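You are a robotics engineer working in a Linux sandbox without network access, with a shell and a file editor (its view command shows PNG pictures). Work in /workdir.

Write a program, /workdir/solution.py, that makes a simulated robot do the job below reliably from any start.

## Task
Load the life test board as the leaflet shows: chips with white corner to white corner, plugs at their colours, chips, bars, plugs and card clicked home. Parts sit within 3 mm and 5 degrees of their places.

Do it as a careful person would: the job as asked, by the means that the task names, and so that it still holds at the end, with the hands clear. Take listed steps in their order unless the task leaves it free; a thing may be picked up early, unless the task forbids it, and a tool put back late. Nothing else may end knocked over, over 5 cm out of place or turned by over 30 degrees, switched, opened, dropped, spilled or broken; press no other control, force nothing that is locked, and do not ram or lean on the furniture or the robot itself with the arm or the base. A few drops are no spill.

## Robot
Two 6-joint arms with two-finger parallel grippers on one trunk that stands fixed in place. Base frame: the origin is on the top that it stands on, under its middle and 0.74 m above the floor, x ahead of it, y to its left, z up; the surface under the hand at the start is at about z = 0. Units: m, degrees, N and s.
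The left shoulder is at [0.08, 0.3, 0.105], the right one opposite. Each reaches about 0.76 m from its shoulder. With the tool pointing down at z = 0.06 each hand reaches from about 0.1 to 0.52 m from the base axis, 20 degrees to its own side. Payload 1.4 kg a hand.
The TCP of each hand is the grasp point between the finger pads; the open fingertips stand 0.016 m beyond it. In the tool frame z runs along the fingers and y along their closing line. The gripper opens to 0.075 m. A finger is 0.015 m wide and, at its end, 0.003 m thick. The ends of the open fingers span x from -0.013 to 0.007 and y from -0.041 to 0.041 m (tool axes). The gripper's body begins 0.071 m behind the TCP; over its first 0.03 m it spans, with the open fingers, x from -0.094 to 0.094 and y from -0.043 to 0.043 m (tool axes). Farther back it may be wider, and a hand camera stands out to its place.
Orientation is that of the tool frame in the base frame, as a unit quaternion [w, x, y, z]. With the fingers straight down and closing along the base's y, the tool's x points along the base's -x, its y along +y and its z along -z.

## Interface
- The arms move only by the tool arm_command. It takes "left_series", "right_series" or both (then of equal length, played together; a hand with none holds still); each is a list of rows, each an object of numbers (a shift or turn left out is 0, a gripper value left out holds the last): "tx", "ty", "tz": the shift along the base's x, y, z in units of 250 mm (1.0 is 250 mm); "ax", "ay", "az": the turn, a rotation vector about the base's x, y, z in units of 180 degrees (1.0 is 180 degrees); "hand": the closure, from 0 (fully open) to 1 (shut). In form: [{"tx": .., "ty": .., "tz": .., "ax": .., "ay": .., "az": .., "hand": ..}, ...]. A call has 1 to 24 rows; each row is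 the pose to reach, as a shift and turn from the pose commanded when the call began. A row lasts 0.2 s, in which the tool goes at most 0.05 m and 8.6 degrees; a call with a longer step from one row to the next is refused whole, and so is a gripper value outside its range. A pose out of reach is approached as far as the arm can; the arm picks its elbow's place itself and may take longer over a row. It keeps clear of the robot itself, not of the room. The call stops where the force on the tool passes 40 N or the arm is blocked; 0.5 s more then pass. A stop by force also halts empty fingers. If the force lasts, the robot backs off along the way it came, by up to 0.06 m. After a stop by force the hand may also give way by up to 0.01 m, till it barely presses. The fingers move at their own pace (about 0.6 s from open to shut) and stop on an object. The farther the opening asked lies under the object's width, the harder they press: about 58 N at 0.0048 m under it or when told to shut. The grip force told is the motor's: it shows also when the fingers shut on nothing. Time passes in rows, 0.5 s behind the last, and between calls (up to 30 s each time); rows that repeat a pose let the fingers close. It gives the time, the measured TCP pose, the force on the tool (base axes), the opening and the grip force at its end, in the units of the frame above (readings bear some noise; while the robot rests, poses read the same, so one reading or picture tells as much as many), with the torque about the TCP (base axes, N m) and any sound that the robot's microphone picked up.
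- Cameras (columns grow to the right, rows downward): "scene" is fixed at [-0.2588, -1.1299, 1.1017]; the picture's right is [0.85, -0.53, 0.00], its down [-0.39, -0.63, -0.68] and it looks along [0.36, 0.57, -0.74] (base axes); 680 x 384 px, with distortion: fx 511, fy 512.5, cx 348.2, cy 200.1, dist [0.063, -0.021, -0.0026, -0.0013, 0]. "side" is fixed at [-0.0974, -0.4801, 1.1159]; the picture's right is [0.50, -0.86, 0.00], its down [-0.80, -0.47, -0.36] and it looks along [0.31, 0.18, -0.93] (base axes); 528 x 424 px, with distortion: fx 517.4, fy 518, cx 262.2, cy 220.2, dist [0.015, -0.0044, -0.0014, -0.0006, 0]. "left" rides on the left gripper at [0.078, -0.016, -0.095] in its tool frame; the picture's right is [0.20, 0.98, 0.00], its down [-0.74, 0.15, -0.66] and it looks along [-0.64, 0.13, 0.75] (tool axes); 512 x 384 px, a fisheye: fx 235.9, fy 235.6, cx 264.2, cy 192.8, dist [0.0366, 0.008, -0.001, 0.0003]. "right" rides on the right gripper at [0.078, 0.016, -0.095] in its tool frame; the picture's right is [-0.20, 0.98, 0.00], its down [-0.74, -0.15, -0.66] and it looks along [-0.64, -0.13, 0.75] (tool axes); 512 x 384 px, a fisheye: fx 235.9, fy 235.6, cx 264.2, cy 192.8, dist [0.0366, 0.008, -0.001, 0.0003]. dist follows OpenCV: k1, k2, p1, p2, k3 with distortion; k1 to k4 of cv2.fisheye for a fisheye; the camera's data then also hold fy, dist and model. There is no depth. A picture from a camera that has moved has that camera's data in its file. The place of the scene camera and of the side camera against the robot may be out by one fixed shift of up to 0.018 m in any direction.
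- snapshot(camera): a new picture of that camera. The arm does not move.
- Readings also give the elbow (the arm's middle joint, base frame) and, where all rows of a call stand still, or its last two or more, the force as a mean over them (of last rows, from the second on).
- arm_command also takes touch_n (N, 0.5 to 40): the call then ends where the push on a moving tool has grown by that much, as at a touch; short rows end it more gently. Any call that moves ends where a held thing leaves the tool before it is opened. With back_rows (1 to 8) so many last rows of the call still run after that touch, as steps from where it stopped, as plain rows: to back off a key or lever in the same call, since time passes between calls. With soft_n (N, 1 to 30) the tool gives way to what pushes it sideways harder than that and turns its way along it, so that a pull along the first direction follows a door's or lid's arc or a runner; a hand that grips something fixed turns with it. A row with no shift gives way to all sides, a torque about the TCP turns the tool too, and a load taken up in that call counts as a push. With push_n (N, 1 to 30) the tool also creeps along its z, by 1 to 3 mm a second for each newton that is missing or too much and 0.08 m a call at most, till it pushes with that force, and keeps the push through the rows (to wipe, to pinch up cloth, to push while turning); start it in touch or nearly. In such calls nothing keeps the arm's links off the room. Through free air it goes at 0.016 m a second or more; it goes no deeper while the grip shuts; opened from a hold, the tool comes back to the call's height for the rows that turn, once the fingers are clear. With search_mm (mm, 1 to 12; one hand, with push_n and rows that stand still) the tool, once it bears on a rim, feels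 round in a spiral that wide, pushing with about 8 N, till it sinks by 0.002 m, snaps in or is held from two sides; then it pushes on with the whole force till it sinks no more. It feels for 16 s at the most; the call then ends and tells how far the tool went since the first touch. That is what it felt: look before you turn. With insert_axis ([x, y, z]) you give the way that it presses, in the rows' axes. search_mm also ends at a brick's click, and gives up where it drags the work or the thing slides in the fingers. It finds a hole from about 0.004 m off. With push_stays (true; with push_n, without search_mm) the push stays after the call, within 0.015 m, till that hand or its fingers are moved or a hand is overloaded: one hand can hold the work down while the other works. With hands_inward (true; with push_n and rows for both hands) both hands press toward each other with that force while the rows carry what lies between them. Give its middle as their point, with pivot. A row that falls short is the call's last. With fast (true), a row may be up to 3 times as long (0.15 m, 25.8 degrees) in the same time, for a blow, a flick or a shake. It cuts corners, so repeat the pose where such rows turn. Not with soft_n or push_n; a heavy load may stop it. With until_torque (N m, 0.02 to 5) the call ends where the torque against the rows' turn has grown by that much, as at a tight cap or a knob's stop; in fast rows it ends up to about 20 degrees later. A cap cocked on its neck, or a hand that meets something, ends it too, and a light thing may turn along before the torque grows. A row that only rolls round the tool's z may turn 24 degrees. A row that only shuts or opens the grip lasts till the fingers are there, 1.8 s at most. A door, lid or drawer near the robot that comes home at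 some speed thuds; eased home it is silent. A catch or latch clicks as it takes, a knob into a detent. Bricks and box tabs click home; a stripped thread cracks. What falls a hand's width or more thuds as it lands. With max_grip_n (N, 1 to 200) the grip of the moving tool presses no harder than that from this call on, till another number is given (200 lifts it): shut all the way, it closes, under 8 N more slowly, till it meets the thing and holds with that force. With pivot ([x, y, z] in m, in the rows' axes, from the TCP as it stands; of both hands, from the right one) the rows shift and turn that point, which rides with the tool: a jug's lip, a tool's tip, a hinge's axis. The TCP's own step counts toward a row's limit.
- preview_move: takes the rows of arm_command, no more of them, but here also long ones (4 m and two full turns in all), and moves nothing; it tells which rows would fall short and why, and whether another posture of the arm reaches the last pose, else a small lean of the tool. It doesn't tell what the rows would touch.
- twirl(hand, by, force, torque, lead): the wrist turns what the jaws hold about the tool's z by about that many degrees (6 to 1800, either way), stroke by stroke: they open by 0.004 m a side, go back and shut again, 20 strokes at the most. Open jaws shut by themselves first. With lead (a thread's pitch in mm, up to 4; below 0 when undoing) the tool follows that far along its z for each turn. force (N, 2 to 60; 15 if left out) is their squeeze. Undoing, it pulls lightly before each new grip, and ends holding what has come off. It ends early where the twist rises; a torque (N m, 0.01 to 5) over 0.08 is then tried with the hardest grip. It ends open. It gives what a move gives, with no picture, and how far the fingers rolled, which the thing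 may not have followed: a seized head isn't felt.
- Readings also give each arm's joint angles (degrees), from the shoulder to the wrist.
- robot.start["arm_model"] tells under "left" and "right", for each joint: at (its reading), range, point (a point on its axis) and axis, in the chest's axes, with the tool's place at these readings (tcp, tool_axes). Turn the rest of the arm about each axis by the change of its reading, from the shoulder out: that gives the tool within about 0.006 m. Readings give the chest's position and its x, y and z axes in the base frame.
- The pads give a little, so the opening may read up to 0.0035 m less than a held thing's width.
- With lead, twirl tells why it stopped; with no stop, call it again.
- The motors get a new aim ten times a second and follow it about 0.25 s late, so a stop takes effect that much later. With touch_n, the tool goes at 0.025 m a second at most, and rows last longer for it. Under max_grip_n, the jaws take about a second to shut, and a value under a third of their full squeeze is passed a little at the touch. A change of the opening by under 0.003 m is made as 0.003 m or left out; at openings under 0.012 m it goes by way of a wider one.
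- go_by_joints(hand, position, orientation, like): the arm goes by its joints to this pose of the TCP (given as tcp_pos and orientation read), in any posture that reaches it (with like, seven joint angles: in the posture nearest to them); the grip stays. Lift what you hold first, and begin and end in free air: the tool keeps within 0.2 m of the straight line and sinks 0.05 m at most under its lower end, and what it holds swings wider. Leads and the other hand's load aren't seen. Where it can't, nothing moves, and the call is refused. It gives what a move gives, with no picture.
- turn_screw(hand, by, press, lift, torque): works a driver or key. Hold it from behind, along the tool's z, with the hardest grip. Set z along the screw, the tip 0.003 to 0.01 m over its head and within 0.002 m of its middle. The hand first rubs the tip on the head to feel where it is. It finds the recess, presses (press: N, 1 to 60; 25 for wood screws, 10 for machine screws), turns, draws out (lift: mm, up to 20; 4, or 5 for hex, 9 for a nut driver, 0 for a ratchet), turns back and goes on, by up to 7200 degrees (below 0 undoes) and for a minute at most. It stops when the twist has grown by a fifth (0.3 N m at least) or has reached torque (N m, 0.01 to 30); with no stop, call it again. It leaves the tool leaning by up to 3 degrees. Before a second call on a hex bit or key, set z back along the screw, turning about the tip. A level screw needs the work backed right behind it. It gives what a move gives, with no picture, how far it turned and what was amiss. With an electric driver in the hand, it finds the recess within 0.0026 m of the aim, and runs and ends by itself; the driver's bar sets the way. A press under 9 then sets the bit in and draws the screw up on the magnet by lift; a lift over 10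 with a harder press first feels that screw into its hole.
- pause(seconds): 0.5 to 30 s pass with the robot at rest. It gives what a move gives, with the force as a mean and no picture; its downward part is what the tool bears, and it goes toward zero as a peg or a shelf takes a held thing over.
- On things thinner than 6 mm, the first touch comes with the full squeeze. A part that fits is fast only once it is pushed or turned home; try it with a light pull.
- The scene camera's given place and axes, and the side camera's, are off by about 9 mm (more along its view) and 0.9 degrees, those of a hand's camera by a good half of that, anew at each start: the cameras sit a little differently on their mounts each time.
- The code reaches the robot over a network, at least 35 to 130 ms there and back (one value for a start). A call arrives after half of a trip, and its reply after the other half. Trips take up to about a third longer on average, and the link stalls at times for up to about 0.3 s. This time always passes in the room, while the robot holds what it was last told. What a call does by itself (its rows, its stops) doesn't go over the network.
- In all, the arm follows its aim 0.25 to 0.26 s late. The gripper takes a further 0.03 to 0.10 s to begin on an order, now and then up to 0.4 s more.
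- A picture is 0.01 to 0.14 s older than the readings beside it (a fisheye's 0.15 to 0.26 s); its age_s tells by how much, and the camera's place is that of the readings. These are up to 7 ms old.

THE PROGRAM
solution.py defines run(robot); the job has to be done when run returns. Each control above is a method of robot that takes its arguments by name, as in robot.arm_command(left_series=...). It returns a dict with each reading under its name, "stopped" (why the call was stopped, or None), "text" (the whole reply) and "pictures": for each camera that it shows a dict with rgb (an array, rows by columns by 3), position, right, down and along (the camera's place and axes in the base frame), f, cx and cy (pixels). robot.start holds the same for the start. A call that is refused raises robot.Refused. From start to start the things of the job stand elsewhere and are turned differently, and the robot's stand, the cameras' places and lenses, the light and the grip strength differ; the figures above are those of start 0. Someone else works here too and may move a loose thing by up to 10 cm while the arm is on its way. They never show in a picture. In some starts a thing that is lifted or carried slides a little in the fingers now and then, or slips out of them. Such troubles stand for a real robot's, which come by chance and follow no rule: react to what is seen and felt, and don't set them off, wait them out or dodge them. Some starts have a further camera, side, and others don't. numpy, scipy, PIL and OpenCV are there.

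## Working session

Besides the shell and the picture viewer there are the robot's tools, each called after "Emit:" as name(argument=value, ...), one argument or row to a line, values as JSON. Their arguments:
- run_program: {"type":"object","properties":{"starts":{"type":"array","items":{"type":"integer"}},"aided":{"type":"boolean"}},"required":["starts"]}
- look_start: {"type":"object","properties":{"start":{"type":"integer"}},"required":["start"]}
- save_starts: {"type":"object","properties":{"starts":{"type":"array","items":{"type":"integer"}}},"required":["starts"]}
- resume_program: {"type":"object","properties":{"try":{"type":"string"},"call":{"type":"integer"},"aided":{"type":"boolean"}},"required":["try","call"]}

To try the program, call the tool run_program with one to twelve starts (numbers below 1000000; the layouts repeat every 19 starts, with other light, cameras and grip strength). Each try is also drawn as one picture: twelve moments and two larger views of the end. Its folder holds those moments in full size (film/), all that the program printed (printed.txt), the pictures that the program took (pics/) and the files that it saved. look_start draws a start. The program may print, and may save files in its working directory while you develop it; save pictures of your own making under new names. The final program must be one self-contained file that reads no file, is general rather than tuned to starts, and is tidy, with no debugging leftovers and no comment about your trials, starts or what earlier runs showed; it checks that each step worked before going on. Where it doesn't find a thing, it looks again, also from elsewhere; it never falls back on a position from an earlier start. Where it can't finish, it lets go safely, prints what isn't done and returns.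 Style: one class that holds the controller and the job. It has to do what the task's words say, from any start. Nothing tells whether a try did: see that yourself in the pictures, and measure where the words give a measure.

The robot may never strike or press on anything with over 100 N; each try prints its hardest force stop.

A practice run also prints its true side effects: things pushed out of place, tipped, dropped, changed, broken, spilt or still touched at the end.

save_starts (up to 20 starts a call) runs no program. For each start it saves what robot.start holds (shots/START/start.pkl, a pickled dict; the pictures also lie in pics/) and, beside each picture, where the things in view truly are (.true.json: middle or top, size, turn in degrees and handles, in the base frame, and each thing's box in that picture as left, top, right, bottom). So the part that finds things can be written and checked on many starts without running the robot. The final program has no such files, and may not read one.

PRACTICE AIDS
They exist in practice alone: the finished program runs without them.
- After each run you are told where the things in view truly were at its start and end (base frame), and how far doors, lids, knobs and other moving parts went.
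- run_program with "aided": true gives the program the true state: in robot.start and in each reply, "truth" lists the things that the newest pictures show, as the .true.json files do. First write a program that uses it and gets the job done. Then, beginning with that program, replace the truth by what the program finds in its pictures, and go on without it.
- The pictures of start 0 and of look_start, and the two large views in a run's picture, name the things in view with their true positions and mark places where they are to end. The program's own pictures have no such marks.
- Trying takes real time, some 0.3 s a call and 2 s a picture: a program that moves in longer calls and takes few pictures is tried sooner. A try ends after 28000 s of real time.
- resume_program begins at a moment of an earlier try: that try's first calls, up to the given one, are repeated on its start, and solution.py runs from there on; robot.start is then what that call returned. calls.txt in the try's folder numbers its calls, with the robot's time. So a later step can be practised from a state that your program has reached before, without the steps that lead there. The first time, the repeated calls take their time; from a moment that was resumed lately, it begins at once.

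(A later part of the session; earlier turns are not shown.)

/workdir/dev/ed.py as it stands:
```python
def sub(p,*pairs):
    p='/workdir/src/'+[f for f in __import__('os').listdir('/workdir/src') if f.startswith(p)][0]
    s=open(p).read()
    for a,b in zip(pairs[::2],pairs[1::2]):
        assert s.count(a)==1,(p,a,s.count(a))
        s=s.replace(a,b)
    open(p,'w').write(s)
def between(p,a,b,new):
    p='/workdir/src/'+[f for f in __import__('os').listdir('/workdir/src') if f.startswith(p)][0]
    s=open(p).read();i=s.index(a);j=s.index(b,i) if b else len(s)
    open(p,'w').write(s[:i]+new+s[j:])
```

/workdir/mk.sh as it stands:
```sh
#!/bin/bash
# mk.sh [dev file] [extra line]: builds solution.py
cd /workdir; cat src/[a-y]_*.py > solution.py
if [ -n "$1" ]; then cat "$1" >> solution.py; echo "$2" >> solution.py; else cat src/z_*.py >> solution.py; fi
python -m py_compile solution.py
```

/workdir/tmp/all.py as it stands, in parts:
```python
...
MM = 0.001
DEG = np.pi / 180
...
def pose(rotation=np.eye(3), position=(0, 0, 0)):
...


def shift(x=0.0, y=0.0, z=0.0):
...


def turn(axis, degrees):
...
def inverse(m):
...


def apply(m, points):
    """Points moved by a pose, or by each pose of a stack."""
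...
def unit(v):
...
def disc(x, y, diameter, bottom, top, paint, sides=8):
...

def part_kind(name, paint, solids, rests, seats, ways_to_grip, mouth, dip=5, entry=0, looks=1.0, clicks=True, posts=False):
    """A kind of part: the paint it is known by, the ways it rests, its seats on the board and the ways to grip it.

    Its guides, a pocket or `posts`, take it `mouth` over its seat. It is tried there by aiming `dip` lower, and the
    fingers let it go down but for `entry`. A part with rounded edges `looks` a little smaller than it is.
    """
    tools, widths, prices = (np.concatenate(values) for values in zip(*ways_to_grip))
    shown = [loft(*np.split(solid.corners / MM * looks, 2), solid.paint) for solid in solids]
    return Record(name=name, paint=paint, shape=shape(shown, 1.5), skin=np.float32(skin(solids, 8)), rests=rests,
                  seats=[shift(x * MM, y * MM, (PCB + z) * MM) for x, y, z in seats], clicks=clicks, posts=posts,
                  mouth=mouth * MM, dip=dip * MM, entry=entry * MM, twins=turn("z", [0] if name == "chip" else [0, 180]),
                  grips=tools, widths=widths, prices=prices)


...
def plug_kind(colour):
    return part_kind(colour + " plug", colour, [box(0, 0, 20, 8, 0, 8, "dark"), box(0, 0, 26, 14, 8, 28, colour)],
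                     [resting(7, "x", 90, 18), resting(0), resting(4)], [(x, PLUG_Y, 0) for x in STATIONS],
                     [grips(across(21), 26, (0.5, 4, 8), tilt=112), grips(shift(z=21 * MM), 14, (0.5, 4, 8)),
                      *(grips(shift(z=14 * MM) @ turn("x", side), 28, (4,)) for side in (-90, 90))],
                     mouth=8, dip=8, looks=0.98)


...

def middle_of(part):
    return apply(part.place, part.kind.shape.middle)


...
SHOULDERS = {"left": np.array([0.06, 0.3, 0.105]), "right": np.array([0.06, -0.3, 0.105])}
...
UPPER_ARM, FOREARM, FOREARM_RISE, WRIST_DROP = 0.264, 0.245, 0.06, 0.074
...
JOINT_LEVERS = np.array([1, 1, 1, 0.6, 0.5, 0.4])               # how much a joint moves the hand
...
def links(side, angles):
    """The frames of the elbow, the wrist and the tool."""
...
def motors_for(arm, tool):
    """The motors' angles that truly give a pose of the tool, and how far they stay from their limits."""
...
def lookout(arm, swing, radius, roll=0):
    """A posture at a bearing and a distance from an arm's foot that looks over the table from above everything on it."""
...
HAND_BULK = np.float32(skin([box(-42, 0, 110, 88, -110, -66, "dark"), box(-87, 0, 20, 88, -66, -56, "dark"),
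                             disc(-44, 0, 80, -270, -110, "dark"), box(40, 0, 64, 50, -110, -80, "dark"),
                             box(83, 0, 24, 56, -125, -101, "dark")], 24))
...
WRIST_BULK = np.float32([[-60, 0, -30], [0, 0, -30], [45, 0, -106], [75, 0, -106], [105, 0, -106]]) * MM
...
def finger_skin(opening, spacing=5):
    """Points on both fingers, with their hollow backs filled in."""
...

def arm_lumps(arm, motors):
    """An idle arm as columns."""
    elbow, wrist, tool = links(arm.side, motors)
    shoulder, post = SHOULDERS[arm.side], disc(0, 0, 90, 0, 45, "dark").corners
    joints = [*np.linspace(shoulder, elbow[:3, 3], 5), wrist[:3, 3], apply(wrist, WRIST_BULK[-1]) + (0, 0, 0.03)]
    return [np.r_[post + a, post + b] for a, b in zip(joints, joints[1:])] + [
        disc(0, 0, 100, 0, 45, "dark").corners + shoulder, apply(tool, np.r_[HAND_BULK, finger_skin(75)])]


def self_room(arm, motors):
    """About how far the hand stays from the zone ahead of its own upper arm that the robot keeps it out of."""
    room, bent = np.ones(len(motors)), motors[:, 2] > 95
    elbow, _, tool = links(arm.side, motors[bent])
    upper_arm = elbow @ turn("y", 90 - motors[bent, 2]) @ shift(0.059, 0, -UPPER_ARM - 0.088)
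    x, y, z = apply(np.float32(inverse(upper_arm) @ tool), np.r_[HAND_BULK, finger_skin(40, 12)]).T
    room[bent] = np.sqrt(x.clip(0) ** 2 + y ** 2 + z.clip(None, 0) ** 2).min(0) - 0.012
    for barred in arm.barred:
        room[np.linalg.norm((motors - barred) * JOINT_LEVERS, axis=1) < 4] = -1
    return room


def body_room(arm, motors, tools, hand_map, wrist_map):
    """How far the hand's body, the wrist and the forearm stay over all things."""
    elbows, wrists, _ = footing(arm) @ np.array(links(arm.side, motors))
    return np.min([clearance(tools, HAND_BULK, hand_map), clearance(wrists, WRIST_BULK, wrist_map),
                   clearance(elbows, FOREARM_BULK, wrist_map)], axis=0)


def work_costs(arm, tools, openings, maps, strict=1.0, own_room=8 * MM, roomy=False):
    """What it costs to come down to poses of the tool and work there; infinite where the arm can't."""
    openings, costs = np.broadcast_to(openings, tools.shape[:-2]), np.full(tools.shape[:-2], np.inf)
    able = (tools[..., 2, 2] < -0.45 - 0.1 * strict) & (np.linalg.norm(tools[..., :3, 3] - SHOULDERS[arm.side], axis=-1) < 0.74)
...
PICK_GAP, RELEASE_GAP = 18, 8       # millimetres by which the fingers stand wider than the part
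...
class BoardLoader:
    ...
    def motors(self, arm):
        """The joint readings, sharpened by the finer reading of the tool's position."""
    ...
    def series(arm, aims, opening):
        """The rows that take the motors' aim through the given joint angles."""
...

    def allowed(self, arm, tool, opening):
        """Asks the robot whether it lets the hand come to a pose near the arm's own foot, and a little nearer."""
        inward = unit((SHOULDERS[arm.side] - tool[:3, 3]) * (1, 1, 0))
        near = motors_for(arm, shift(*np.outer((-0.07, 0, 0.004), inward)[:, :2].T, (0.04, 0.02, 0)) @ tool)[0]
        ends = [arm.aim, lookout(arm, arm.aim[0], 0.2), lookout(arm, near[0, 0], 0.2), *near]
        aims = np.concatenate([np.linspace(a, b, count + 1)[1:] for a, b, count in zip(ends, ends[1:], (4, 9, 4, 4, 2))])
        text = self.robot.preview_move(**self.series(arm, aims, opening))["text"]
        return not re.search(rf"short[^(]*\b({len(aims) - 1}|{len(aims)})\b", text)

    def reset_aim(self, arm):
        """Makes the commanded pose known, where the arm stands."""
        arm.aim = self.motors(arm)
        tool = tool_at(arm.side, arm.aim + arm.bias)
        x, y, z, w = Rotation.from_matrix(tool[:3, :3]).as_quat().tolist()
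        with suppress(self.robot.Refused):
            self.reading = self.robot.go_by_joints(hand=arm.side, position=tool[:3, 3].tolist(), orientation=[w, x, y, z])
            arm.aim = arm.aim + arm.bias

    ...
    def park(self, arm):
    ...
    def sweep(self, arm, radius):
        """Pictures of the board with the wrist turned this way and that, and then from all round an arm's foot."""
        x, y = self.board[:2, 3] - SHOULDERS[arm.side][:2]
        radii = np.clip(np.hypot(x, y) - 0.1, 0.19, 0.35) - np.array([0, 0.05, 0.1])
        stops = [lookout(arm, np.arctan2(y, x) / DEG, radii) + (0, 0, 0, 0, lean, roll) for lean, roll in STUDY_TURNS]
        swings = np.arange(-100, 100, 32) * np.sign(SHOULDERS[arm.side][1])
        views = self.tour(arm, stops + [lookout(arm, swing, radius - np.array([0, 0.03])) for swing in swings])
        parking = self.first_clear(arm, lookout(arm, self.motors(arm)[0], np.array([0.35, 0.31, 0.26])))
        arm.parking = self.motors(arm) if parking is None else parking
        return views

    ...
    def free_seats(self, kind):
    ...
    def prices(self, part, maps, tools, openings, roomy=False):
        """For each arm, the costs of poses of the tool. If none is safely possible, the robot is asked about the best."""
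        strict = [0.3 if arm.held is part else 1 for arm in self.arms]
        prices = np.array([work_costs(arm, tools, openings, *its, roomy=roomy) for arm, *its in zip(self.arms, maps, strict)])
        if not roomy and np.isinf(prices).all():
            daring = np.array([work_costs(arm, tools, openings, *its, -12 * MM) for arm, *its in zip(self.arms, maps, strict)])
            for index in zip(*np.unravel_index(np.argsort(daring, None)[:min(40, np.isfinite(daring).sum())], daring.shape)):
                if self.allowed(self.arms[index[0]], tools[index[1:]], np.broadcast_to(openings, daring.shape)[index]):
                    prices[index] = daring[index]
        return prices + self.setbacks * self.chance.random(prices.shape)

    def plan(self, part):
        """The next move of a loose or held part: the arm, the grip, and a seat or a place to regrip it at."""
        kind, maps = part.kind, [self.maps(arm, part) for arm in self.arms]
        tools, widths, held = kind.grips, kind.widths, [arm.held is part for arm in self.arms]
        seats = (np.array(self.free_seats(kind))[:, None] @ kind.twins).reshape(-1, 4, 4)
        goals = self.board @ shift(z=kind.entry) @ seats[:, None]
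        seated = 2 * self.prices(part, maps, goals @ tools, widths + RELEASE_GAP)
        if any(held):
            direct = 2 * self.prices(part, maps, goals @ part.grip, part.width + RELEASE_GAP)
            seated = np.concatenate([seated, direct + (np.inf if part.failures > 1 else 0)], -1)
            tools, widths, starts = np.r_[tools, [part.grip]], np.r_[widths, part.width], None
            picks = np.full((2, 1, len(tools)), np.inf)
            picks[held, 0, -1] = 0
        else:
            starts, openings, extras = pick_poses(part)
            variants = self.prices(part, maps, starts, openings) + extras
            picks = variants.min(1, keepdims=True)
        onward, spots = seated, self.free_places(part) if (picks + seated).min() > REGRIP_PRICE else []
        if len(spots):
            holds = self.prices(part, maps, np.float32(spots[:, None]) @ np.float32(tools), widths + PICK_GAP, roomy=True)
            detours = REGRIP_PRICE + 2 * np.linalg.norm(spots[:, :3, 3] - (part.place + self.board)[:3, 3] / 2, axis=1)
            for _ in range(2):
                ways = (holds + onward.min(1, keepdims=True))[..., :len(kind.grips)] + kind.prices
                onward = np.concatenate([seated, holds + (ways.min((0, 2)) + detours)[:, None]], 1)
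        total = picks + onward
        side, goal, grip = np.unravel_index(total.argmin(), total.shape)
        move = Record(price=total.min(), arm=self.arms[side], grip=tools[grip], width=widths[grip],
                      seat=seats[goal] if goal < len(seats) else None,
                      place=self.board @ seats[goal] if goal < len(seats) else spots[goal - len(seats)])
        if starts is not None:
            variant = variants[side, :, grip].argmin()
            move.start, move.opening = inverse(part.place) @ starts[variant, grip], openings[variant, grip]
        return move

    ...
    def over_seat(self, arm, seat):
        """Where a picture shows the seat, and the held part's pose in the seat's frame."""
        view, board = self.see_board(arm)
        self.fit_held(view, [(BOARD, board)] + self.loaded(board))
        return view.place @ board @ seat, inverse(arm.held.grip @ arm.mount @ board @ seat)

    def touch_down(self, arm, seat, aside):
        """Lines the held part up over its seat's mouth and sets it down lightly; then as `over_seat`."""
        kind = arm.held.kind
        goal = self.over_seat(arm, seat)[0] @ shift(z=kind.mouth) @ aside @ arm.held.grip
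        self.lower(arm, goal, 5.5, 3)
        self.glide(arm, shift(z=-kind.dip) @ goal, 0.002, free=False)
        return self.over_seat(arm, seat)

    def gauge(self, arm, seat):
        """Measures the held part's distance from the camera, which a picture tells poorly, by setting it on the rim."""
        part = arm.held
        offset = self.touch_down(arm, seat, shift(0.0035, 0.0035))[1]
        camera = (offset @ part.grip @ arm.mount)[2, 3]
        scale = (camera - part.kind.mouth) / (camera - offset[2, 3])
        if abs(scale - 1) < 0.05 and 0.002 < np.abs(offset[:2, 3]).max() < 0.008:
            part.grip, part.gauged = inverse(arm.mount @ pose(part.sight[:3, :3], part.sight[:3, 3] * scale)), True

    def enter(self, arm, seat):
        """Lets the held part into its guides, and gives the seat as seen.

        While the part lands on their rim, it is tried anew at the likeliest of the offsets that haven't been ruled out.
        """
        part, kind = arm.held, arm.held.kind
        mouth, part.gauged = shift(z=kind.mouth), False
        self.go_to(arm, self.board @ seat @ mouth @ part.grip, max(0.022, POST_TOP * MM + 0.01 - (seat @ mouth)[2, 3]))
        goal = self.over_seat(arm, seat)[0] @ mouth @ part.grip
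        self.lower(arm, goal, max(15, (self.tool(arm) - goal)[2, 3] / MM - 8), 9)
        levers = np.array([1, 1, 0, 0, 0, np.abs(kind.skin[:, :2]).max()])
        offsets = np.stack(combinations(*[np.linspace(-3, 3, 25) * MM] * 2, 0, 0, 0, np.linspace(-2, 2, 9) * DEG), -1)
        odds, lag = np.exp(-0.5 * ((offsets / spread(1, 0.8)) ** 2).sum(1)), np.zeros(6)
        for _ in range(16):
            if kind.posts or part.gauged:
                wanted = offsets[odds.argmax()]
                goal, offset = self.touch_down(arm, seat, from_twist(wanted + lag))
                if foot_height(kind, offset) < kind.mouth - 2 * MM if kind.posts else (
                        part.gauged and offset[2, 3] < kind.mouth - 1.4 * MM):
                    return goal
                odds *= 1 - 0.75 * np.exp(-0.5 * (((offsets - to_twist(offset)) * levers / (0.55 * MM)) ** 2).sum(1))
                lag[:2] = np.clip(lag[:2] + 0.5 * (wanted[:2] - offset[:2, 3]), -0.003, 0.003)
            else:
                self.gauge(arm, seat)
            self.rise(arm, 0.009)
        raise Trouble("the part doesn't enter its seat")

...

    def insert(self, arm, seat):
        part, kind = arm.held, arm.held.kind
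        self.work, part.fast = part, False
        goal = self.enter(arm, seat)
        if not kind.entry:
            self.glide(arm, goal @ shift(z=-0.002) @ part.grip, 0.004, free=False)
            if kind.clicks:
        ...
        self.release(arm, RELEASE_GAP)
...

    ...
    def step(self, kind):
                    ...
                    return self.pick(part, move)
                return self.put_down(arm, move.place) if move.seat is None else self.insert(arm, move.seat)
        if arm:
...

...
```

```bash
cd /workdir && ls -t tmp/*.py | head -8; cat tmp/w2.py; for f in $(ls -t tmp/*.py | head -8 | grep -v all.py| grep -v w2 | grep -v t15| head -3); do echo "--- $f"; cat $f | cut -c1-260 | head -30; done
```

```text
tmp/all.py
tmp/w3.py
tmp/w2.py
tmp/w1.py
tmp/t15.py
tmp/e2.py
tmp/e1.py
tmp/v7.py
__name__='x';exec(open('tmp/t15.py').read())
def margins(arm,tools,op,maps):
    motors,spare=motors_for(arm,tools);sp2=motors_for(arm,shift(z=.035)@tools)[1]
    el,wr,_=footing(arm)@np.array(links(arm.side,motors))
    return dict(spare=spare,sp35=sp2,own=self_room(arm,motors)/MM,hand=clearance(tools,HAND_BULK,maps.near)/MM,handT=clearance(tools,HAND_BULK,maps.tight)/MM,wrist=clearance(wr,WRIST_BULK,maps.wide)/MM,fore=clearance(el,FOREARM_BULK,maps.wide)/MM,
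      fing=np.array([clearance(t[None],finger_skin(round(o)),maps.tight)[0] for t,o in zip(tools,op)])/MM),motors
J=world(15)
for k in KINDS[:5]:
    for p,seat in zip([p for p in J.parts if p.kind is k],k.seats if 'plug' not in k.name else J.free_seats(k)): p.seat=seat;p.place=J.board@seat
k=PLUGS[2];part=J.loose(k)[0];seat=J.free_seats(k)[0];print(tw(J.board@seat))
tools=J.board@seat@k.grips
for arm in J.arms:
    M,motors=margins(arm,tools,k.widths+8,J.maps(arm,part))
    worst=np.min([M['spare']*2,M['own'],M['hand'],M['wrist'],M['fore'],M['fing']],0)
    worst[(tools[:,2,2]>-.3)|(k.widths!=14)|(apply(k.grips,np.array([0,0,.016]))[:,2]<.019)]=-999
    for i in np.argsort(-worst)[:8]: print(arm.side,'w',k.widths[i],'tilt',tilt(tools[i]),'tipz %.0f'%(apply(k.grips[i],np.array([0,0,.016]))[2]/MM),{a:round(b[i],1) for a,b in M.items()},motors[i].round())
--- tmp/w3.py
exec(open('dev/off.py').read())
import re
P=pickle.load(open('runs/021_start49/probe.pkl','rb'))
D={}
for ph,sw,aims,text,la in P:
    m=re.search(r'\(row (\d+): (.*?);',text)
    if not m or 'joint' in m[2]: continue
    k=int(m[1])-1
    D.setdefault((ph,sw,m[2][-9:]),[]).append((k,aims[k-1],aims[k]))
for key,L in D.items():
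    ks=np.array([l[0] for l in L]);print(key,len(L),np.bincount(ks))
    L=[l for l in L if l[0]>7]
    q=np.array([(l[1]+l[2])/2 for l in L]);el,wr,T=links('right',q)
    c=np.zeros(2) if key[0]=='mast' else np.array([.06,.3])
    for name,pts in (('tcp',T[:,None,:3,3]),('hand',apply(T,HAND_BULK)),('all',np.concatenate([apply(T,np.r_[HAND_BULK,finger_skin(30,12)]),apply(wr,WRIST_BULK)],1))):
        d=np.linalg.norm(pts[...,:2]-c,axis=-1).min(1)/MM
        print('  ',name,np.percentile(d,[0,5,25,50,75,95,100]).round())
pickle.dump(D,open('tmp/D.pkl','wb'))
--- tmp/w1.py
__name__='x';exec(open('tmp/t15.py').read())
ims=[]
for s in (10,11,12,14,15,13):
    J=world(s);im=np.full((450,660,3),230,np.uint8);sc=.7
    f=lambda P:np.c_[(330-P[:,1]*1000*sc+ (0 if s in(11,14,15,12) else -130)),(370-P[:,0]*1000*sc)].astype(np.int32)
    def poly(P,c): cv2.fillConvexPoly(im,cv2.convexHull(f(P)),c)
    for so in MAST[:3]: poly(so.corners,(90,90,90))
    for sh in SHOULDERS.values(): poly(disc(0,0,80,0,1,'dark').corners+sh,(40,40,40))
    for so in BOARD.solids: poly(apply(J.board,so.corners),PCOL.get(so.paint,(0,0,0))[::-1])
    poly(apply(J.leaflet,LEAFLET_STEPS[0].corners),(170,200,200))
    for x,y in np.argwhere(J.ground==HOLDER): cv2.circle(im,tuple(f(cell_points()[x,y][None])[0].tolist()),1,(60,60,60),-1)
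    for p in J.parts:
        for so in p.kind.shape.solids: poly(apply(p.place,so.corners),PCOL.get(so.paint,(0,0,0))[::-1])
    cv2.putText(im,str(s),(5,25),0,.8,(0,0,0),2);ims.append(im)
    print(s,[(p.kind.name[:3],*(middle_of(p)[:2]/MM).round().astype(int).tolist(),round(yawof(p.place))) for p in J.parts if 'plug' in p.kind.name])
cv2.imwrite('tmp/o.png',np.vstack([np.hstack(ims[i:i+2]) for i in (0,2,4)]))
--- tmp/e2.py
exec(open('dev/ed.py').read())
sub('p_','''            part.gauged = False
            if not part.fast and foot_height(kind, self.over_seat(arm, seat)[1]) > 4 * MM:
''','''            if not part.fast and (kind is CARD or kind.posts and foot_height(kind, self.over_seat(arm, seat)[1]) > 4 * MM):
''')
between('p_','    def check_seated','    def make_fast','''    def check_seated(self, arm, part):
        """Where a new picture shows a part's seat. A part that doesn't sit there, or never clicks, is loose again."""
        kind, (view, board) = part.kind, self.see_board(arm)
        others = [(BOARD, board)] + [(other.kind.shape, board @ other.seat) for other in self.parts
                                     if other.seat is not None and other is not part]
        found = fit(view, kind.shape, board @ part.seat, spread((1.5, 1.5, 2), 3), others)
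        offset = inverse(board @ part.seat) @ found.place
        height, lean = (0.01, 9) if kind.name.endswith("plug") else (0.005, 3.5)
        if found.matched < 0.45 or foot_height(kind, offset) > height or apart(np.eye(4), offset)[1] > lean or part.failures > 1:
            part.place, part.seat = levelled(kind, part.place @ shift(z=kind.mouth), part.place @ offset), None
            raise Trouble("the part doesn't sit in its seat")
        return view.place @ board @ part.seat

''')
sub('p_','part.seat, part.place = seat, self.board @ seat','part.seat, part.place, part.failures = seat, self.board @ seat, 0',
'''        if not part.fast:
            raise Trouble("the part doesn't click")''','''        if not part.fast:
            part.failures += 1
            raise Trouble("the part doesn't click")''')
sub('e_','''        plain = np.maximum(*(sample(view.shares[PAINT_CODES[name]], pixels) for name in ("table", "dark")))
''','''        plain = np.max([sample(view.shares[PAINT_CODES[name]], pixels) for name in ("table", "dark", "green")], axis=0)
''','having only the table or a dark holder round it','having only the table, a dark holder or the bare board round it')
```

```bash
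cd /workdir && rm -rf bak/src_e && cp -r src bak/src_e && cat > tmp/e3.py <<'EOF'
exec(open('dev/ed.py').read())
between('g_','def arm_lumps','def body_room','''def arm_lumps(arm, motors):
    """An idle arm as columns."""
    elbow, wrist, tool = links(arm.side, motors)
    shoulder, joints = SHOULDERS[arm.side], [elbow[:3, 3], wrist[:3, 3], apply(wrist, WRIST_BULK[-1]) + (0, 0, 0.03)]
    joints = [*np.linspace(shoulder, joints[0], 5), *joints[1:]]
    posts = [disc(0, 0, min(60 + 10 * step, 90), 0, 45, "dark").corners + joint for step, joint in enumerate(joints)]
    return [*map(np.vstack, zip(posts, posts[1:])), apply(tool, np.r_[HAND_BULK, finger_skin(75)])]


def pillars(arm):
    """The mast and the other arm's foot, each with the distance at which the robot may hold a hand off it."""
    return (np.zeros(2), 0.041), (SHOULDERS[arm.side][:2] * (1, -1), 0.076)


def self_room(arm, motors):
    """About how far the hand stays from where the robot doesn't let it go: its own upper arm and the `pillars`."""
    room, bent, hand = np.ones(len(motors)), motors[:, 2] > 95, np.r_[HAND_BULK, finger_skin(40, 12)]
    elbow, _, tool = links(arm.side, motors)
    upper_arm = elbow[bent] @ turn("y", 90 - motors[bent, 2]) @ shift(0.059, 0, -UPPER_ARM - 0.088)
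    x, y, z = apply(np.float32(inverse(upper_arm) @ tool[bent]), hand).T
    room[bent] = np.sqrt(x.clip(0) ** 2 + y ** 2 + z.clip(None, 0) ** 2).min(0) - 0.012
    for centre, radius in pillars(arm):
        near = np.linalg.norm(apply(tool, HAND_BULK.mean(0))[:, :2] - centre, axis=1) < 0.25
        gaps = np.linalg.norm(apply(np.float32(tool[near]), hand)[..., :2] - np.float32(centre), axis=-1).min(1)
        room[near] = np.minimum(room[near], (gaps - radius) / 3)
    for barred in arm.barred:
        room[np.linalg.norm((motors - barred) * JOINT_LEVERS, axis=1) < 4] = -1
    return room


''')
between('m_','    def allowed','    def reset_aim','''    def allowed(self, arm, tool, opening):
        """Asks the robot whether it lets the hand come to a pose near its body, and a little to each side of that."""
        self.park(self.arms[arm is self.arms[0]])
        gaps = tool[:2, 3] - [SHOULDERS[arm.side][:2], *(centre for centre, _ in pillars(arm))]
        outward = 70 * unit(gaps[np.linalg.norm(gaps, axis=1).argmin()])
        moves = np.array([(*outward, 40), (0, 0, 25), (4, 0, 0), (0, 4, 0), (-4, 0, 0), (0, -4, 0)])
        near = motors_for(arm, pose(position=moves * MM) @ tool)[0]
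        ends = [arm.aim, lookout(arm, arm.aim[0], 0.2), lookout(arm, near[0, 0], 0.2), *near[:2]]
        aims = [*(np.linspace(a, b, count + 1)[1:] for a, b, count in zip(ends, ends[1:], (3, 9, 4, 4))), near[2:]]
        text = self.robot.preview_move(**self.series(arm, np.concatenate(aims), opening))["text"]
        return not re.search(r"short[^(]*\\b2[0-4]\\b", text)

''')
sub('c_','''    tools, widths, prices = (np.concatenate(values) for values in zip(*ways_to_grip))
''','''    tools, widths, prices = (np.concatenate(values) for values in zip(*ways_to_grip))
''','looks=1.0, clicks=True, posts=False):','looks=1.0, clicks=True, posts=False,\n              leans=(0,)):',
'''A part with rounded edges `looks` a little smaller than it is.
''','''A part with rounded edges `looks` a little smaller than it is.
    Where room is short it may go in at one of the `leans` about its x.
''','grips=tools, widths=widths, prices=prices)','leans=np.array(leans), grips=tools, widths=widths, prices=prices)',
'mouth=8, dip=8, looks=0.98)','mouth=8, dip=8, looks=0.98, leans=(0, 6, -6))',
'''def middle_of(part):''','''def leaning(degrees):
    """A plug's pose when it leans sideways, with the lower edge of its foot at the level of an upright one's."""
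    return shift(z=4 * MM * np.abs(np.sin(degrees * DEG))) @ turn("x", degrees)


def middle_of(part):''')
sub('o_','''        seats = (np.array(self.free_seats(kind))[:, None] @ kind.twins).reshape(-1, 4, 4)
        goals = self.board @ shift(z=kind.entry) @ seats[:, None]
        seated = 2 * self.prices(part, maps, goals @ tools, widths + RELEASE_GAP)
        if any(held):
            direct = 2 * self.prices(part, maps, goals @ part.grip, part.width + RELEASE_GAP)
''','''        seats = (np.array(self.free_seats(kind))[:, None] @ kind.twins).reshape(-1, 4, 4)
        seats, leans = np.repeat(seats, len(kind.leans), 0), np.tile(kind.leans, len(seats))[:, None]
        goals = self.board @ shift(z=kind.entry) @ seats[:, None] @ leaning(leans)
        seated = 2 * self.prices(part, maps, goals @ tools, widths + RELEASE_GAP) + np.abs(leans)
        if any(held):
            direct = 2 * self.prices(part, maps, goals @ part.grip, part.width + RELEASE_GAP) + np.abs(leans)
''','''                      seat=seats[goal] if goal < len(seats) else None,
                      place=self.board @ seats[goal] if goal < len(seats) else spots[goal - len(seats)])
''','''                      seat=None, place=spots[goal - len(seats)] if goal >= len(seats) else None)
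        if move.place is None:
            move.seat, move.lean, move.place = seats[goal], leaning(leans[goal, 0]), goals[goal, 0]
''','[:min(40, np.isfinite','[:min(60, np.isfinite')
sub('n_','np.arange(-100, 100, 32)','np.arange(-100, 130, 32)')
sub('p_','return view.place @ board @ seat, inverse(arm.held.grip @ arm.mount @ board @ seat)','return view.place @ board @ seat, inverse(hold_on(arm.held) @ arm.mount @ board @ seat)',
'@ aside @ arm.held.grip','@ aside @ hold_on(arm.held)','(offset @ part.grip @ arm.mount)','(offset @ hold_on(part) @ arm.mount)',
'self.board @ seat @ mouth @ part.grip, max','self.board @ seat @ mouth @ hold_on(part), max','[0] @ mouth @ part.grip','[0] @ mouth @ hold_on(part)',
'''    def insert(self, arm, seat):
        part, kind = arm.held, arm.held.kind
        self.work, part.fast = part, False
''','''    def insert(self, arm, seat, lean):
        part, kind = arm.held, arm.held.kind
        self.work, part.fast, part.lean = part, False, lean
''','goal @ shift(z=-0.002) @ part.grip','goal @ shift(z=-0.002) @ hold_on(part)','self.insert(arm, move.seat)','self.insert(arm, move.seat, move.lean)')
sub('c_','''def middle_of(part):''','''def hold_on(part):
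    """The tool's pose in the frame of the seat that a held part is meant for."""
    return part.lean @ part.grip


def middle_of(part):''')
EOF
python tmp/e3.py && ./mk.sh dev/trace.py && grep -o "short[^\"]\{0,200\}" -m3 -a runs/021_start49/probe.pkl | head -3 | cut -c1-250; time python tmp/t15.py 11 14 15 10 12 5
```

```text
short: row 18, 19, 20, 21, 22, 23 (row 18: the arm would meet the robot's body; short by 0.004 m and 0.0 degrees; no clear posture reaches the last pose from here)
short: row 13, 14, 15, 16, 17, 18, 19, 20, 21, 22, 23 (row 13: the arm would meet the robot's body; short by 0.006 m and 0.0 degrees; no clear posture reaches the last pose from here)
short: row 17, 18, 19, 20, 21, 22, 23 (row 17: the arm would meet the robot's body; short by 0.006 m and 0.0 degrees; no clear posture reaches the last pose from here)
11 13 cl:L41s>41(24)L0>0 re:FAIL(31,-156)
14 13 ch:L0>0(14)L35>35 re:FAIL(-67,-66)
15 13 ch:L0>0(15)L35>35 re:FAIL(-22,-135)
10 13 
12 13 wh:FAIL(127,-247)
5 13 he:L35s>35(15) cl:L34s>34(29) cl:L48s>48(28)L7>7 wh:L49s>41(31)L7>7
real	4m9.168s
user	3m25.468s
sys	0m36.856s
```

Emit:
run_program(
  starts=[76,77,78,79,81,86,87,88,89,90,91,101],
)

```text
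start 76: the simulator could not run this start; take another

start 77: the program ran to its end; ended at 1497 s after 1106 calls; force stops 0; side effects: none; picture: runs/025_start77/film.png
truly, at the start (base frame, m): heat sink middle [0.275, -0.083, 0.013], turned 1.0 degrees; heat sink middle [0.298, 0.098, 0.013], turned -61.0 degrees; heat sink middle [0.366, -0.128, 0.013], turned -168.0 degrees; ceramic chip middle [0.163, -0.05, 0.017], turned -104.0 degrees; clamp bar middle [0.258, -0.575, 0.006], turned -104.0 degrees; red load plug middle [-0.038, -0.602, 0.007], turned -11.0 degrees; ceramic chip middle [0.145, -0.123, 0.017], turned -104.0 degrees; clamp bar middle [0.318, -0.685, 0.006], turned -66.0 degrees; yellow load plug middle [0.092, -0.486, 0.007], turned -14.0 degrees; ceramic chip middle [0.127, -0.196, 0.017], turned -104.0 degrees; clamp bar middle [0.167, -0.79, 0.006], turned -85.0 degrees; white load plug middle [-0.003, -0.546, 0.007], turned -97.0 degrees; pattern card middle [0.361, -0.571, 0.032], turned -123.0 degrees; board leaflet middle [0.571, -0.291, 0.133], turned -95.0 degrees; card block middle [0.362, -0.569, 0.007], turned -123.0 degrees; chip stand middle [0.145, -0.123, 0.006], turned -104.0 degrees
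truly, at the end (base frame, m): heat sink middle [0.257, -0.351, 0.045], turned -90.0 degrees; heat sink middle [0.256, -0.43, 0.045], turned -90.0 degrees; heat sink middle [0.257, -0.27, 0.045], turned 90.0 degrees; ceramic chip middle [0.256, -0.43, 0.028], turned -90.0 degrees; clamp bar middle [0.256, -0.43, 0.064], turned -90.0 degrees; red load plug middle [0.189, -0.27, 0.032], turned -90.0 degrees; ceramic chip middle [0.256, -0.35, 0.028], turned -90.0 degrees; clamp bar middle [0.256, -0.27, 0.064], turned 90.0 degrees; yellow load plug middle [0.189, -0.35, 0.032], turned 89.0 degrees; ceramic chip middle [0.256, -0.27, 0.028], turned -90.0 degrees; clamp bar middle [0.256, -0.35, 0.064], turned 90.0 degrees; white load plug middle [0.19, -0.43, 0.032], turned 90.0 degrees; pattern card middle [0.256, -0.485, 0.046], turned -90.0 degrees; plug carrier middle [0.18, -0.635, 0.005], turned -90.0 degrees

start 78: the program ran to its end; ended at 1285 s after 824 calls; force stops 0; side effects: none; picture: runs/025_start78/film.png
truly, at the start (base frame, m): heat sink middle [0.395, 0.101, 0.013], turned -175.0 degrees; heat sink middle [0.357, -0.051, 0.013], turned -67.0 degrees; heat sink middle [0.422, -0.143, 0.013], turned 62.0 degrees; ceramic chip middle [0.146, 0.063, 0.017], turned -65.0 degrees; clamp bar middle [0.36, -0.643, 0.006], turned -98.0 degrees; red load plug middle [-0.006, -0.723, 0.007], turned 136.0 degrees; ceramic chip middle [0.177, -0.005, 0.017], turned -65.0 degrees; clamp bar middle [0.263, -0.694, 0.006], turned -96.0 degrees; yellow load plug middle [0.141, -0.492, 0.007], turned -9.0 degrees; ceramic chip middle [0.209, -0.073, 0.017], turned -65.0 degrees; clamp bar middle [0.384, -0.717, 0.006], turned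 -72.0 degrees; white load plug middle [0.108, -0.679, 0.007], turned 101.0 degrees; pattern card middle [0.327, -0.582, 0.032], turned -95.0 degrees; board leaflet middle [0.554, -0.431, 0.133], turned -84.0 degrees; card block middle [0.327, -0.581, 0.007], turned -95.0 degrees; chip stand middle [0.177, -0.005, 0.006], turned -65.0 degrees
truly, at the end (base frame, m): heat sink middle [0.256, -0.43, 0.045], turned 90.0 degrees; heat sink middle [0.255, -0.35, 0.045], turned -90.0 degrees; heat sink middle [0.255, -0.271, 0.045], turned -90.0 degrees; ceramic chip middle [0.256, -0.27, 0.028], turned -90.0 degrees; clamp bar middle [0.256, -0.27, 0.064], turned -90.0 degrees; red load plug middle [0.189, -0.27, 0.032], turned 90.0 degrees; ceramic chip middle [0.256, -0.43, 0.028], turned -90.0 degrees; clamp bar middle [0.256, -0.35, 0.064], turned -90.0 degrees; yellow load plug middle [0.189, -0.35, 0.032], turned 90.0 degrees; ceramic chip middle [0.256, -0.35, 0.028], turned -90.0 degrees; clamp bar middle [0.256, -0.43, 0.064], turned 90.0 degrees; white load plug middle [0.189, -0.43, 0.033], turned 91.0 degrees; pattern card middle [0.256, -0.485, 0.047], turned -91.0 degrees; plug carrier middle [0.18, -0.635, 0.005], turned -90.0 degrees

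start 79: the simulator could not run this start; take another

start 81: the simulator could not run this start; take another

start 86: the simulator could not run this start; take another

start 87: the simulator could not run this start; take another

start 88: the program did not end by itself; ended at 74 s after 69 calls; force stops 0; side effects: none; picture: runs/025_start88/film.png
truly, at the start (base frame, m): heat sink middle [0.389, 0.351, 0.013], turned -115.0 degrees; heat sink middle [0.331, 0.156, 0.013], turned 128.0 degrees; heat sink middle [0.367, 0.014, 0.013], turned -8.0 degrees; ceramic chip middle [0.217, 0.297, 0.017], turned -94.0 degrees; clamp bar middle [0.264, -0.304, 0.006], turned -73.0 degrees; red load plug middle [0.373, -0.398, 0.007], turned -171.0 degrees; ceramic chip middle [0.212, 0.222, 0.017], turned -94.0 degrees; clamp bar middle [0.431, -0.294, 0.006], turned -176.0 degrees; yellow load plug middle [0.002, -0.191, 0.007], turned -109.0 degrees; ceramic chip middle [0.208, 0.148, 0.017], turned -94.0 degrees; clamp bar middle [0.231, -0.474, 0.006], turned 164.0 degrees; white load plug middle [0.137, -0.232, 0.007], turned 147.0 degrees; pattern card middle [0.357, -0.227, 0.032], turned -102.0 degrees; card block middle [0.358, -0.226, 0.007], turned -102.0 degrees; chip stand middle [0.212, 0.222, 0.006], turned -94.0 degrees; plug carrier middle [0.18, -0.335, 0.005], turned -90.0 degrees
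truly, at the end (base frame, m): heat sink middle [0.389, 0.351, 0.013], turned -115.0 degrees; heat sink middle [0.331, 0.156, 0.013], turned 128.0 degrees; heat sink middle [0.367, 0.014, 0.013], turned -8.0 degrees; ceramic chip middle [0.217, 0.297, 0.017], turned -94.0 degrees; clamp bar middle [0.264, -0.304, 0.006], turned -73.0 degrees; red load plug middle [0.373, -0.398, 0.007], turned -171.0 degrees; ceramic chip middle [0.212, 0.222, 0.017], turned -94.0 degrees; clamp bar middle [0.431, -0.294, 0.006], turned -176.0 degrees; yellow load plug middle [0.002, -0.191, 0.007], turned -109.0 degrees; ceramic chip middle [0.208, 0.148, 0.017], turned -94.0 degrees; clamp bar middle [0.231, -0.474, 0.006], turned 164.0 degrees; white load plug middle [0.137, -0.232, 0.007], turned 147.0 degrees; pattern card middle [0.357, -0.227, 0.032], turned -102.0 degrees; plug carrier middle [0.18, -0.335, 0.005], turned -90.0 degrees; chip stand middle [0.212, 0.222, 0.006], turned -94.0 degrees; card block middle [0.358, -0.226, 0.007], turned -102.0 degrees

start 89: the simulator could not run this start; take another

start 90: the program ran to its end; ended at 553 s after 387 calls; force stops 0; side effects: lt sink0 is still touched; picture: runs/025_start90/film.png
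truly, at the start (base frame, m): heat sink middle [0.442, 0.554, 0.013], turned -95.0 degrees; heat sink middle [-0.031, 0.502, 0.013], turned 80.0 degrees; heat sink middle [0.314, 0.401, 0.013], turned 141.0 degrees; ceramic chip middle [0.19, 0.605, 0.017], turned -96.0 degrees; clamp bar middle [0.315, -0.092, 0.006], turned -108.0 degrees; red load plug middle [-0.059, -0.082, 0.007], turned 26.0 degrees; ceramic chip middle [0.183, 0.53, 0.017], turned -96.0 degrees; clamp bar middle [0.225, -0.163, 0.006], turned 99.0 degrees; yellow load plug middle [0.062, 0.141, 0.007], turned 70.0 degrees; ceramic chip middle [0.175, 0.456, 0.017], turned -96.0 degrees; clamp bar middle [0.193, -0.262, 0.006], turned 95.0 degrees; white load plug middle [0.025, -0.096, 0.007], turned -30.0 degrees; pattern card middle [0.3, -0.018, 0.032], turned -123.0 degrees; board leaflet middle [0.508, 0.107, 0.133], turned -83.0 degrees; chip stand middle [0.183, 0.53, 0.006], turned -96.0 degrees; card block middle [0.301, -0.017, 0.007], turned -123.0 degrees
truly, at the end (base frame, m): heat sink middle [-0.114, 0.598, 0.119], turned -144.0 degrees; heat sink middle [0.205, 0.12, 0.045], turned -90.0 degrees; heat sink middle [0.206, 0.201, 0.045], turned 90.0 degrees; ceramic chip middle [0.206, 0.28, 0.028], turned -90.0 degrees; clamp bar middle [0.315, -0.092, 0.006], turned -108.0 degrees; red load plug middle [-0.059, -0.082, 0.007], turned 26.0 degrees; ceramic chip middle [0.206, 0.2, 0.028], turned -90.0 degrees; clamp bar middle [0.225, -0.163, 0.006], turned 99.0 degrees; yellow load plug middle [0.062, 0.141, 0.007], turned 70.0 degrees; ceramic chip middle [0.206, 0.12, 0.028], turned -89.0 degrees; clamp bar middle [0.193, -0.262, 0.006], turned 95.0 degrees; white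 load plug middle [0.025, -0.096, 0.007], turned -30.0 degrees; pattern card middle [0.3, -0.018, 0.032], turned -123.0 degrees; chip stand middle [0.183, 0.53, 0.006], turned -96.0 degrees
Not done: 1 x heat sink
Not done: 3 x clamp bar
Not done: 1 x white plug
Not done: 1 x yellow plug
Not done: 1 x red plug
Not done: 1 x pattern card

start 91: the program ran to its end; ended at 1287 s after 881 calls; force stops 0; side effects: none; picture: runs/025_start91/film.png
truly, at the start (base frame, m): heat sink middle [0.38, 0.646, 0.013], turned -157.0 degrees; heat sink middle [0.324, 0.468, 0.013], turned -94.0 degrees; heat sink middle [0.008, 0.546, 0.013], turned 78.0 degrees; ceramic chip middle [0.152, 0.624, 0.017], turned -90.0 degrees; clamp bar middle [0.264, -0.074, 0.006], turned -96.0 degrees; red load plug middle [-0.014, -0.119, 0.007], turned 155.0 degrees; ceramic chip middle [0.152, 0.549, 0.017], turned -90.0 degrees; clamp bar middle [0.26, -0.144, 0.006], turned -62.0 degrees; yellow load plug middle [0.108, 0.004, 0.007], turned -91.0 degrees; ceramic chip middle [0.152, 0.474, 0.017], turned -90.0 degrees; clamp bar middle [0.28, -0.237, 0.006], turned -15.0 degrees; white load plug middle [0.176, 0.025, 0.007], turned 95.0 degrees; pattern card middle [0.292, -0.024, 0.032], turned -91.0 degrees; board leaflet middle [0.509, 0.078, 0.133], turned -77.0 degrees; card block middle [0.292, -0.023, 0.007], turned -91.0 degrees; chip stand middle [0.152, 0.549, 0.006], turned -90.0 degrees
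truly, at the end (base frame, m): 
Not done: 1 x heat sink
Not done: 3 x clamp bar
Not done: 1 x white plug
Not done: 1 x yellow plug
Not done: 1 x red plug
Not done: 1 x pattern card

start 101: the simulator could not run this start; take another
```

```bash
cd /workdir && ls -d runs/025* && ls -la runs/025_start88 | head -20 && tail -c 600 runs/025_start88/printed.txt; tail -3 runs/025_start88/calls.txt | cut -c1-200; tail -3 runs/025_start88/trace.txt | cut -c1-200; df -h /workdir | tail -1; du -sh runs; free -m
```

```text
runs/025_start101
runs/025_start76
runs/025_start77
runs/025_start78
runs/025_start79
runs/025_start81
runs/025_start86
runs/025_start87
runs/025_start88
runs/025_start89
runs/025_start90
runs/025_start91
total 16184
drwxr-xr-x  4 agent agent     4096 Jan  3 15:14 .
drwxr-xr-x 65 agent agent     4096 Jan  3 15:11 ..
-rw-r--r--  1 agent agent 15143479 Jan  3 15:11 calls.pkl
-rw-r--r--  1 agent agent     1317 Jan  1  1970 calls.txt
drwxr-xr-x  2 agent agent     4096 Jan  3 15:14 film
-rw-r--r--  1 agent agent  1184856 Jan  1  1970 film.png
drwxr-xr-x  2 agent agent     4096 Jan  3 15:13 pics
-rw-r--r--  1 agent agent        0 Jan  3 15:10 printed.txt
-rw-r--r--  1 agent agent    95699 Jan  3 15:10 solution.py
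-rw-r--r--  1 agent agent   113787 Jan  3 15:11 states.pkl
-rw-r--r--  1 agent agent        0 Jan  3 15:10 trace.txt
67 72.6 s arm_command
68 73.7 s pause
69 73.7 s snapshot
/dev/vda        252G  5.6G   76G   7% /
4.1G	runs
               total        used        free      shared  buff/cache   available
Mem:            3984         309        3732          13         132        3674
Swap:              0           0           0
```

```bash
cd /workdir && python sum.py 025_start77 025_start78 025_start90 025_start91 | cut -c1-420
```

```text
== 025_start77
#74 survey 
#74 chip(164,-50,12,y-104) 3.0R >SR1 rim0.6 p-2.2 *snap 
#123 chip(127,-195,12,y-104) 12.0R >SR28 rim-0.8 p-0.3 p-0.3 p-0.2 p-0.2 p-0.2 p-0.3 p-0.2 p-0.2 p-0.1 p-0.2 p-0.3 p0. p0. p-0.2 p-0.2 [#271 the part doesn't enter its seat <enter] >SR28 rim-0.8 p-0.1 p-0. p-0. p-0. p0. p-0. p0.1 p-0.1 p0. p-0. p0. p0.2 p-0.1 p-0.1 p-0.1 [#405 the part doesn't enter its seat <enter] >TR28 
#416 chip(85,-595,0,y150) 5.2R >SR0 rim-0.2 p-0.3 p-0.5 p-2.7 *snap 
#479 chip(146,-122,12,y-104) 3.8R >SR1 rim0.1 p-2.3 *snap 
#528 heat(299,96,0,y119) 2.1R >SR7 p-5.5 
#562 heat(368,-129,0,y11) 2.8R >SR0 p-4.8 
#596 heat(276,-82,0,y1) 2.8R >SR0 p-5. 
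#630 clamp(257,-577,0,y76) 2.1R >SR7 p-5.9 *snap 
#665 clamp(316,-686,0,y115) 3.1R >SR0 p-6.2 *snap 
#701 clamp(165,-790,0,y95) 8.4R >SR6 p-6.3 *snap 
#738 white(9,-546,7,y-98) 17.1R >TR56 
#765 white(85,-665,0,y30) 2.0R >SR9 rim-0.9 p-0.2 p-0.3 p-0.2 p-0.3 p-0.3 p-0.3 p-0.5 p-0.4 p-3. *snap 
#872 yellow(98,-471,7,y-14) 22.1R >TR56 
#898 yellow(260,-560,0,y90) 5.4R >SR7 rim-0.2 p-0.4 p-2.8 *snap 
#950 red(-35,-589,7,y-13) 24.3R >TR2 
#975 red(136,-674,7,y-120) 20.9R >TR41 
#999 red(120,-560,0,y90) 5.7R >SR15 rim0.4 p-2.6 *snap 
#1044 pattern(361,-567,4,y57) 2.2R >SR1 rim0.5 p0. p0.1 p-2.9 *snap 
END cpu 205 missing [0, 0, 0, 0, 0, 0, 0]
== 025_start78
#74 survey 
#74 chip(179,-4,12,y-65) 3.3R >SR0 rim0.5 p-2.7 *snap 
#125 chip(208,-68,12,y-65) 3.7R >SR7 rim-0.5 p-2.2 *snap 
#174 chip(144,72,12,y-65) 5.3R >SR7 rim-0.1 p-2.8 *snap 
#223 heat(393,102,0,y5) 3.5R >SR21 p-4.5 
#257 heat(358,-49,0,y113) 2.7R >SR0 p-6. 
#291 heat(420,-137,0,y62) 4.3R >SR7 p-6.6 
#325 clamp(382,-718,0,y108) 5.6R >SR14 p-6.3 *snap 
#360 clamp(262,-694,0,y84) 2.9R >SR1 p-5.4 *snap 
#395 clamp(360,-642,0,y82) 3.6R >SR7 p-5.9 *snap 
#430 white(92,-681,7,y101) 18.0R >TR41 
#458 white(120,-560,0,y90) 2.2R >TR1 
#483 white(85,-630,0,y0) 1.9R >SR1 rim-0.6 p-3.1 *snap 
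#526 yellow(142,-479,7,y-9) 24.9R >TR8 
#552 yellow(41,-681,7,y150) 20.3R >TR41 
#579 yellow(120,-595,0,y90) 5.2R >SR7 rim0.4 p-2.6 *snap 
#623 red(-17,-736,7,y135) 25.8R [#627 the part isn't where it was <refind] 
#628 red(59,-753,7,y130) 31.6R >TR1 
#653 red(339,19,7,y-150) 26.9L >TL41 
#681 red(295,-70,0,y-30) 11.9R >SR35 rim-2.1 p-2.8 {#724 athe arm would meet the robot's body; short by} [#725 a pose is out of reach <send] >SR34 rim-2.5 p-2.3 *snap 
#755 pattern(325,-582,4,y85) 1.6R >SR2 rim0.1 p-0.3 rim0.9 p-0.5 p-4. *snap 
END cpu 238 missing [0, 0, 0, 0, 0, 0, 0]
== 025_start90
#74 survey 
#74 chip(175,455,12,y-96) 1.9L >SL1 rim-0.6 p-1.9 *snap 
#124 chip(183,531,12,y-96) 2.5L >SL0 rim-0.8 p-1.4 *snap 
#172 chip(188,606,12,y-96) 13.0L >TL1 
#196 chip(260,490,0,y-90) 7.9L >TL27 
#219 chip(260,525,0,y-60) 7.9L >SL26 rim0.1 p-2.9 *snap 
#267 heat(-30,500,0,y80) 1.8L >SL1 p-5.3 
#301 heat(313,400,0,y141) 2.4L [#305 the part isn't where it was <refind] 
#306 heat(331,481,0,y141) 3.5L >SL1 p-5.3 
#339 heat(440,555,0,y85) 32.9L >SL27 {#360 ajoint 4 at its end (1 is at the shoulder); sh} [#361 a pose is out of reach <send] >SL27 {#365 ajoint 4 at its end (1 is at the shoulder); sh} [#366 a pose is out of reach <send] >inf {#368 ajoint 6 at its end (1 is at the shoulder); sh} [#369 a pose is out of reach <send] >inf {#371 ajoint 6 at its end (1 is at the shoulder); sh} [#372 a pose is out of reach <send] >inf {#
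END cpu 87 missing [0, 1, 3, 1, 1, 1, 1]
== 025_start91
#74 survey 
#74 chip(151,474,12,y-89) 2.0L >SL0 rim0. p-1.9 *snap 
#124 chip(150,626,12,y-89) 3.1L >TL0 
#148 chip(260,595,0,y0) 2.8L >SL1 rim-0.5 p-2.7 *snap 
#196 chip(152,548,12,y-89) 12.8L >TL0 
#221 chip(295,560,0,y-60) 7.5L >SL27 rim0.1 p0.3 p-2.8 *snap 
#277 heat(6,544,0,y79) 1.8L >SL0 {#293 a'stopped in row 7 (left hand): the held thing} [#294 the move was stopped <send] 
#294 heat(324,469,0,y88) 2.8L >SL0 p-5.6 
#328 heat(376,650,0,y25) 3.5L >SL7 p-5.7 
#433 survey 
#433 heat(73,483,0,y32) 27.4L >inf 
#458 heat(75,482,0,y32) 26.2L {#470 a'stopped in row 5 (left hand): the held thing} [#471 the move was stopped <send] 
#544 survey 
#544 heat(77,495,0,y30) 30.1L >SL18 p-3.8 [#577 the part jams in its guides <insert] >inf 
#586 heat(78,493,0,y30) 32.5L >SL18 p-3.8 [#617 the part jams in its guides <insert] >inf 
#626 heat(78,492,0,y30) 33.4L >inf 
#649 heat(80,487,0,y31) 27.4L >SL19 p-5.4 [#680 the part jams in its guides <insert] >inf 
#689 heat(79,486,0,y31) 32.6L >SL19 p-5.5 [#720 the part jams in its guides <insert] >inf 
#729 heat(78,484,0,y31) 32.0L >inf 
#753 heat(73,487,0,y30) 34.9L >inf 
#776 heat(72,492,0,y30) 33.2L >inf 
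#799 heat(67,496,0,y30) 30.9L >SL18 p-5.6 [#830 the part jams in its guides <insert] >inf 
#839 heat(73,492,0,y30) 41.6L >SL19 p-3.7 [#871 the part jams in its guides <insert] 
END cpu 163 missing [0, 1, 3, 1, 1, 1, 1]
```

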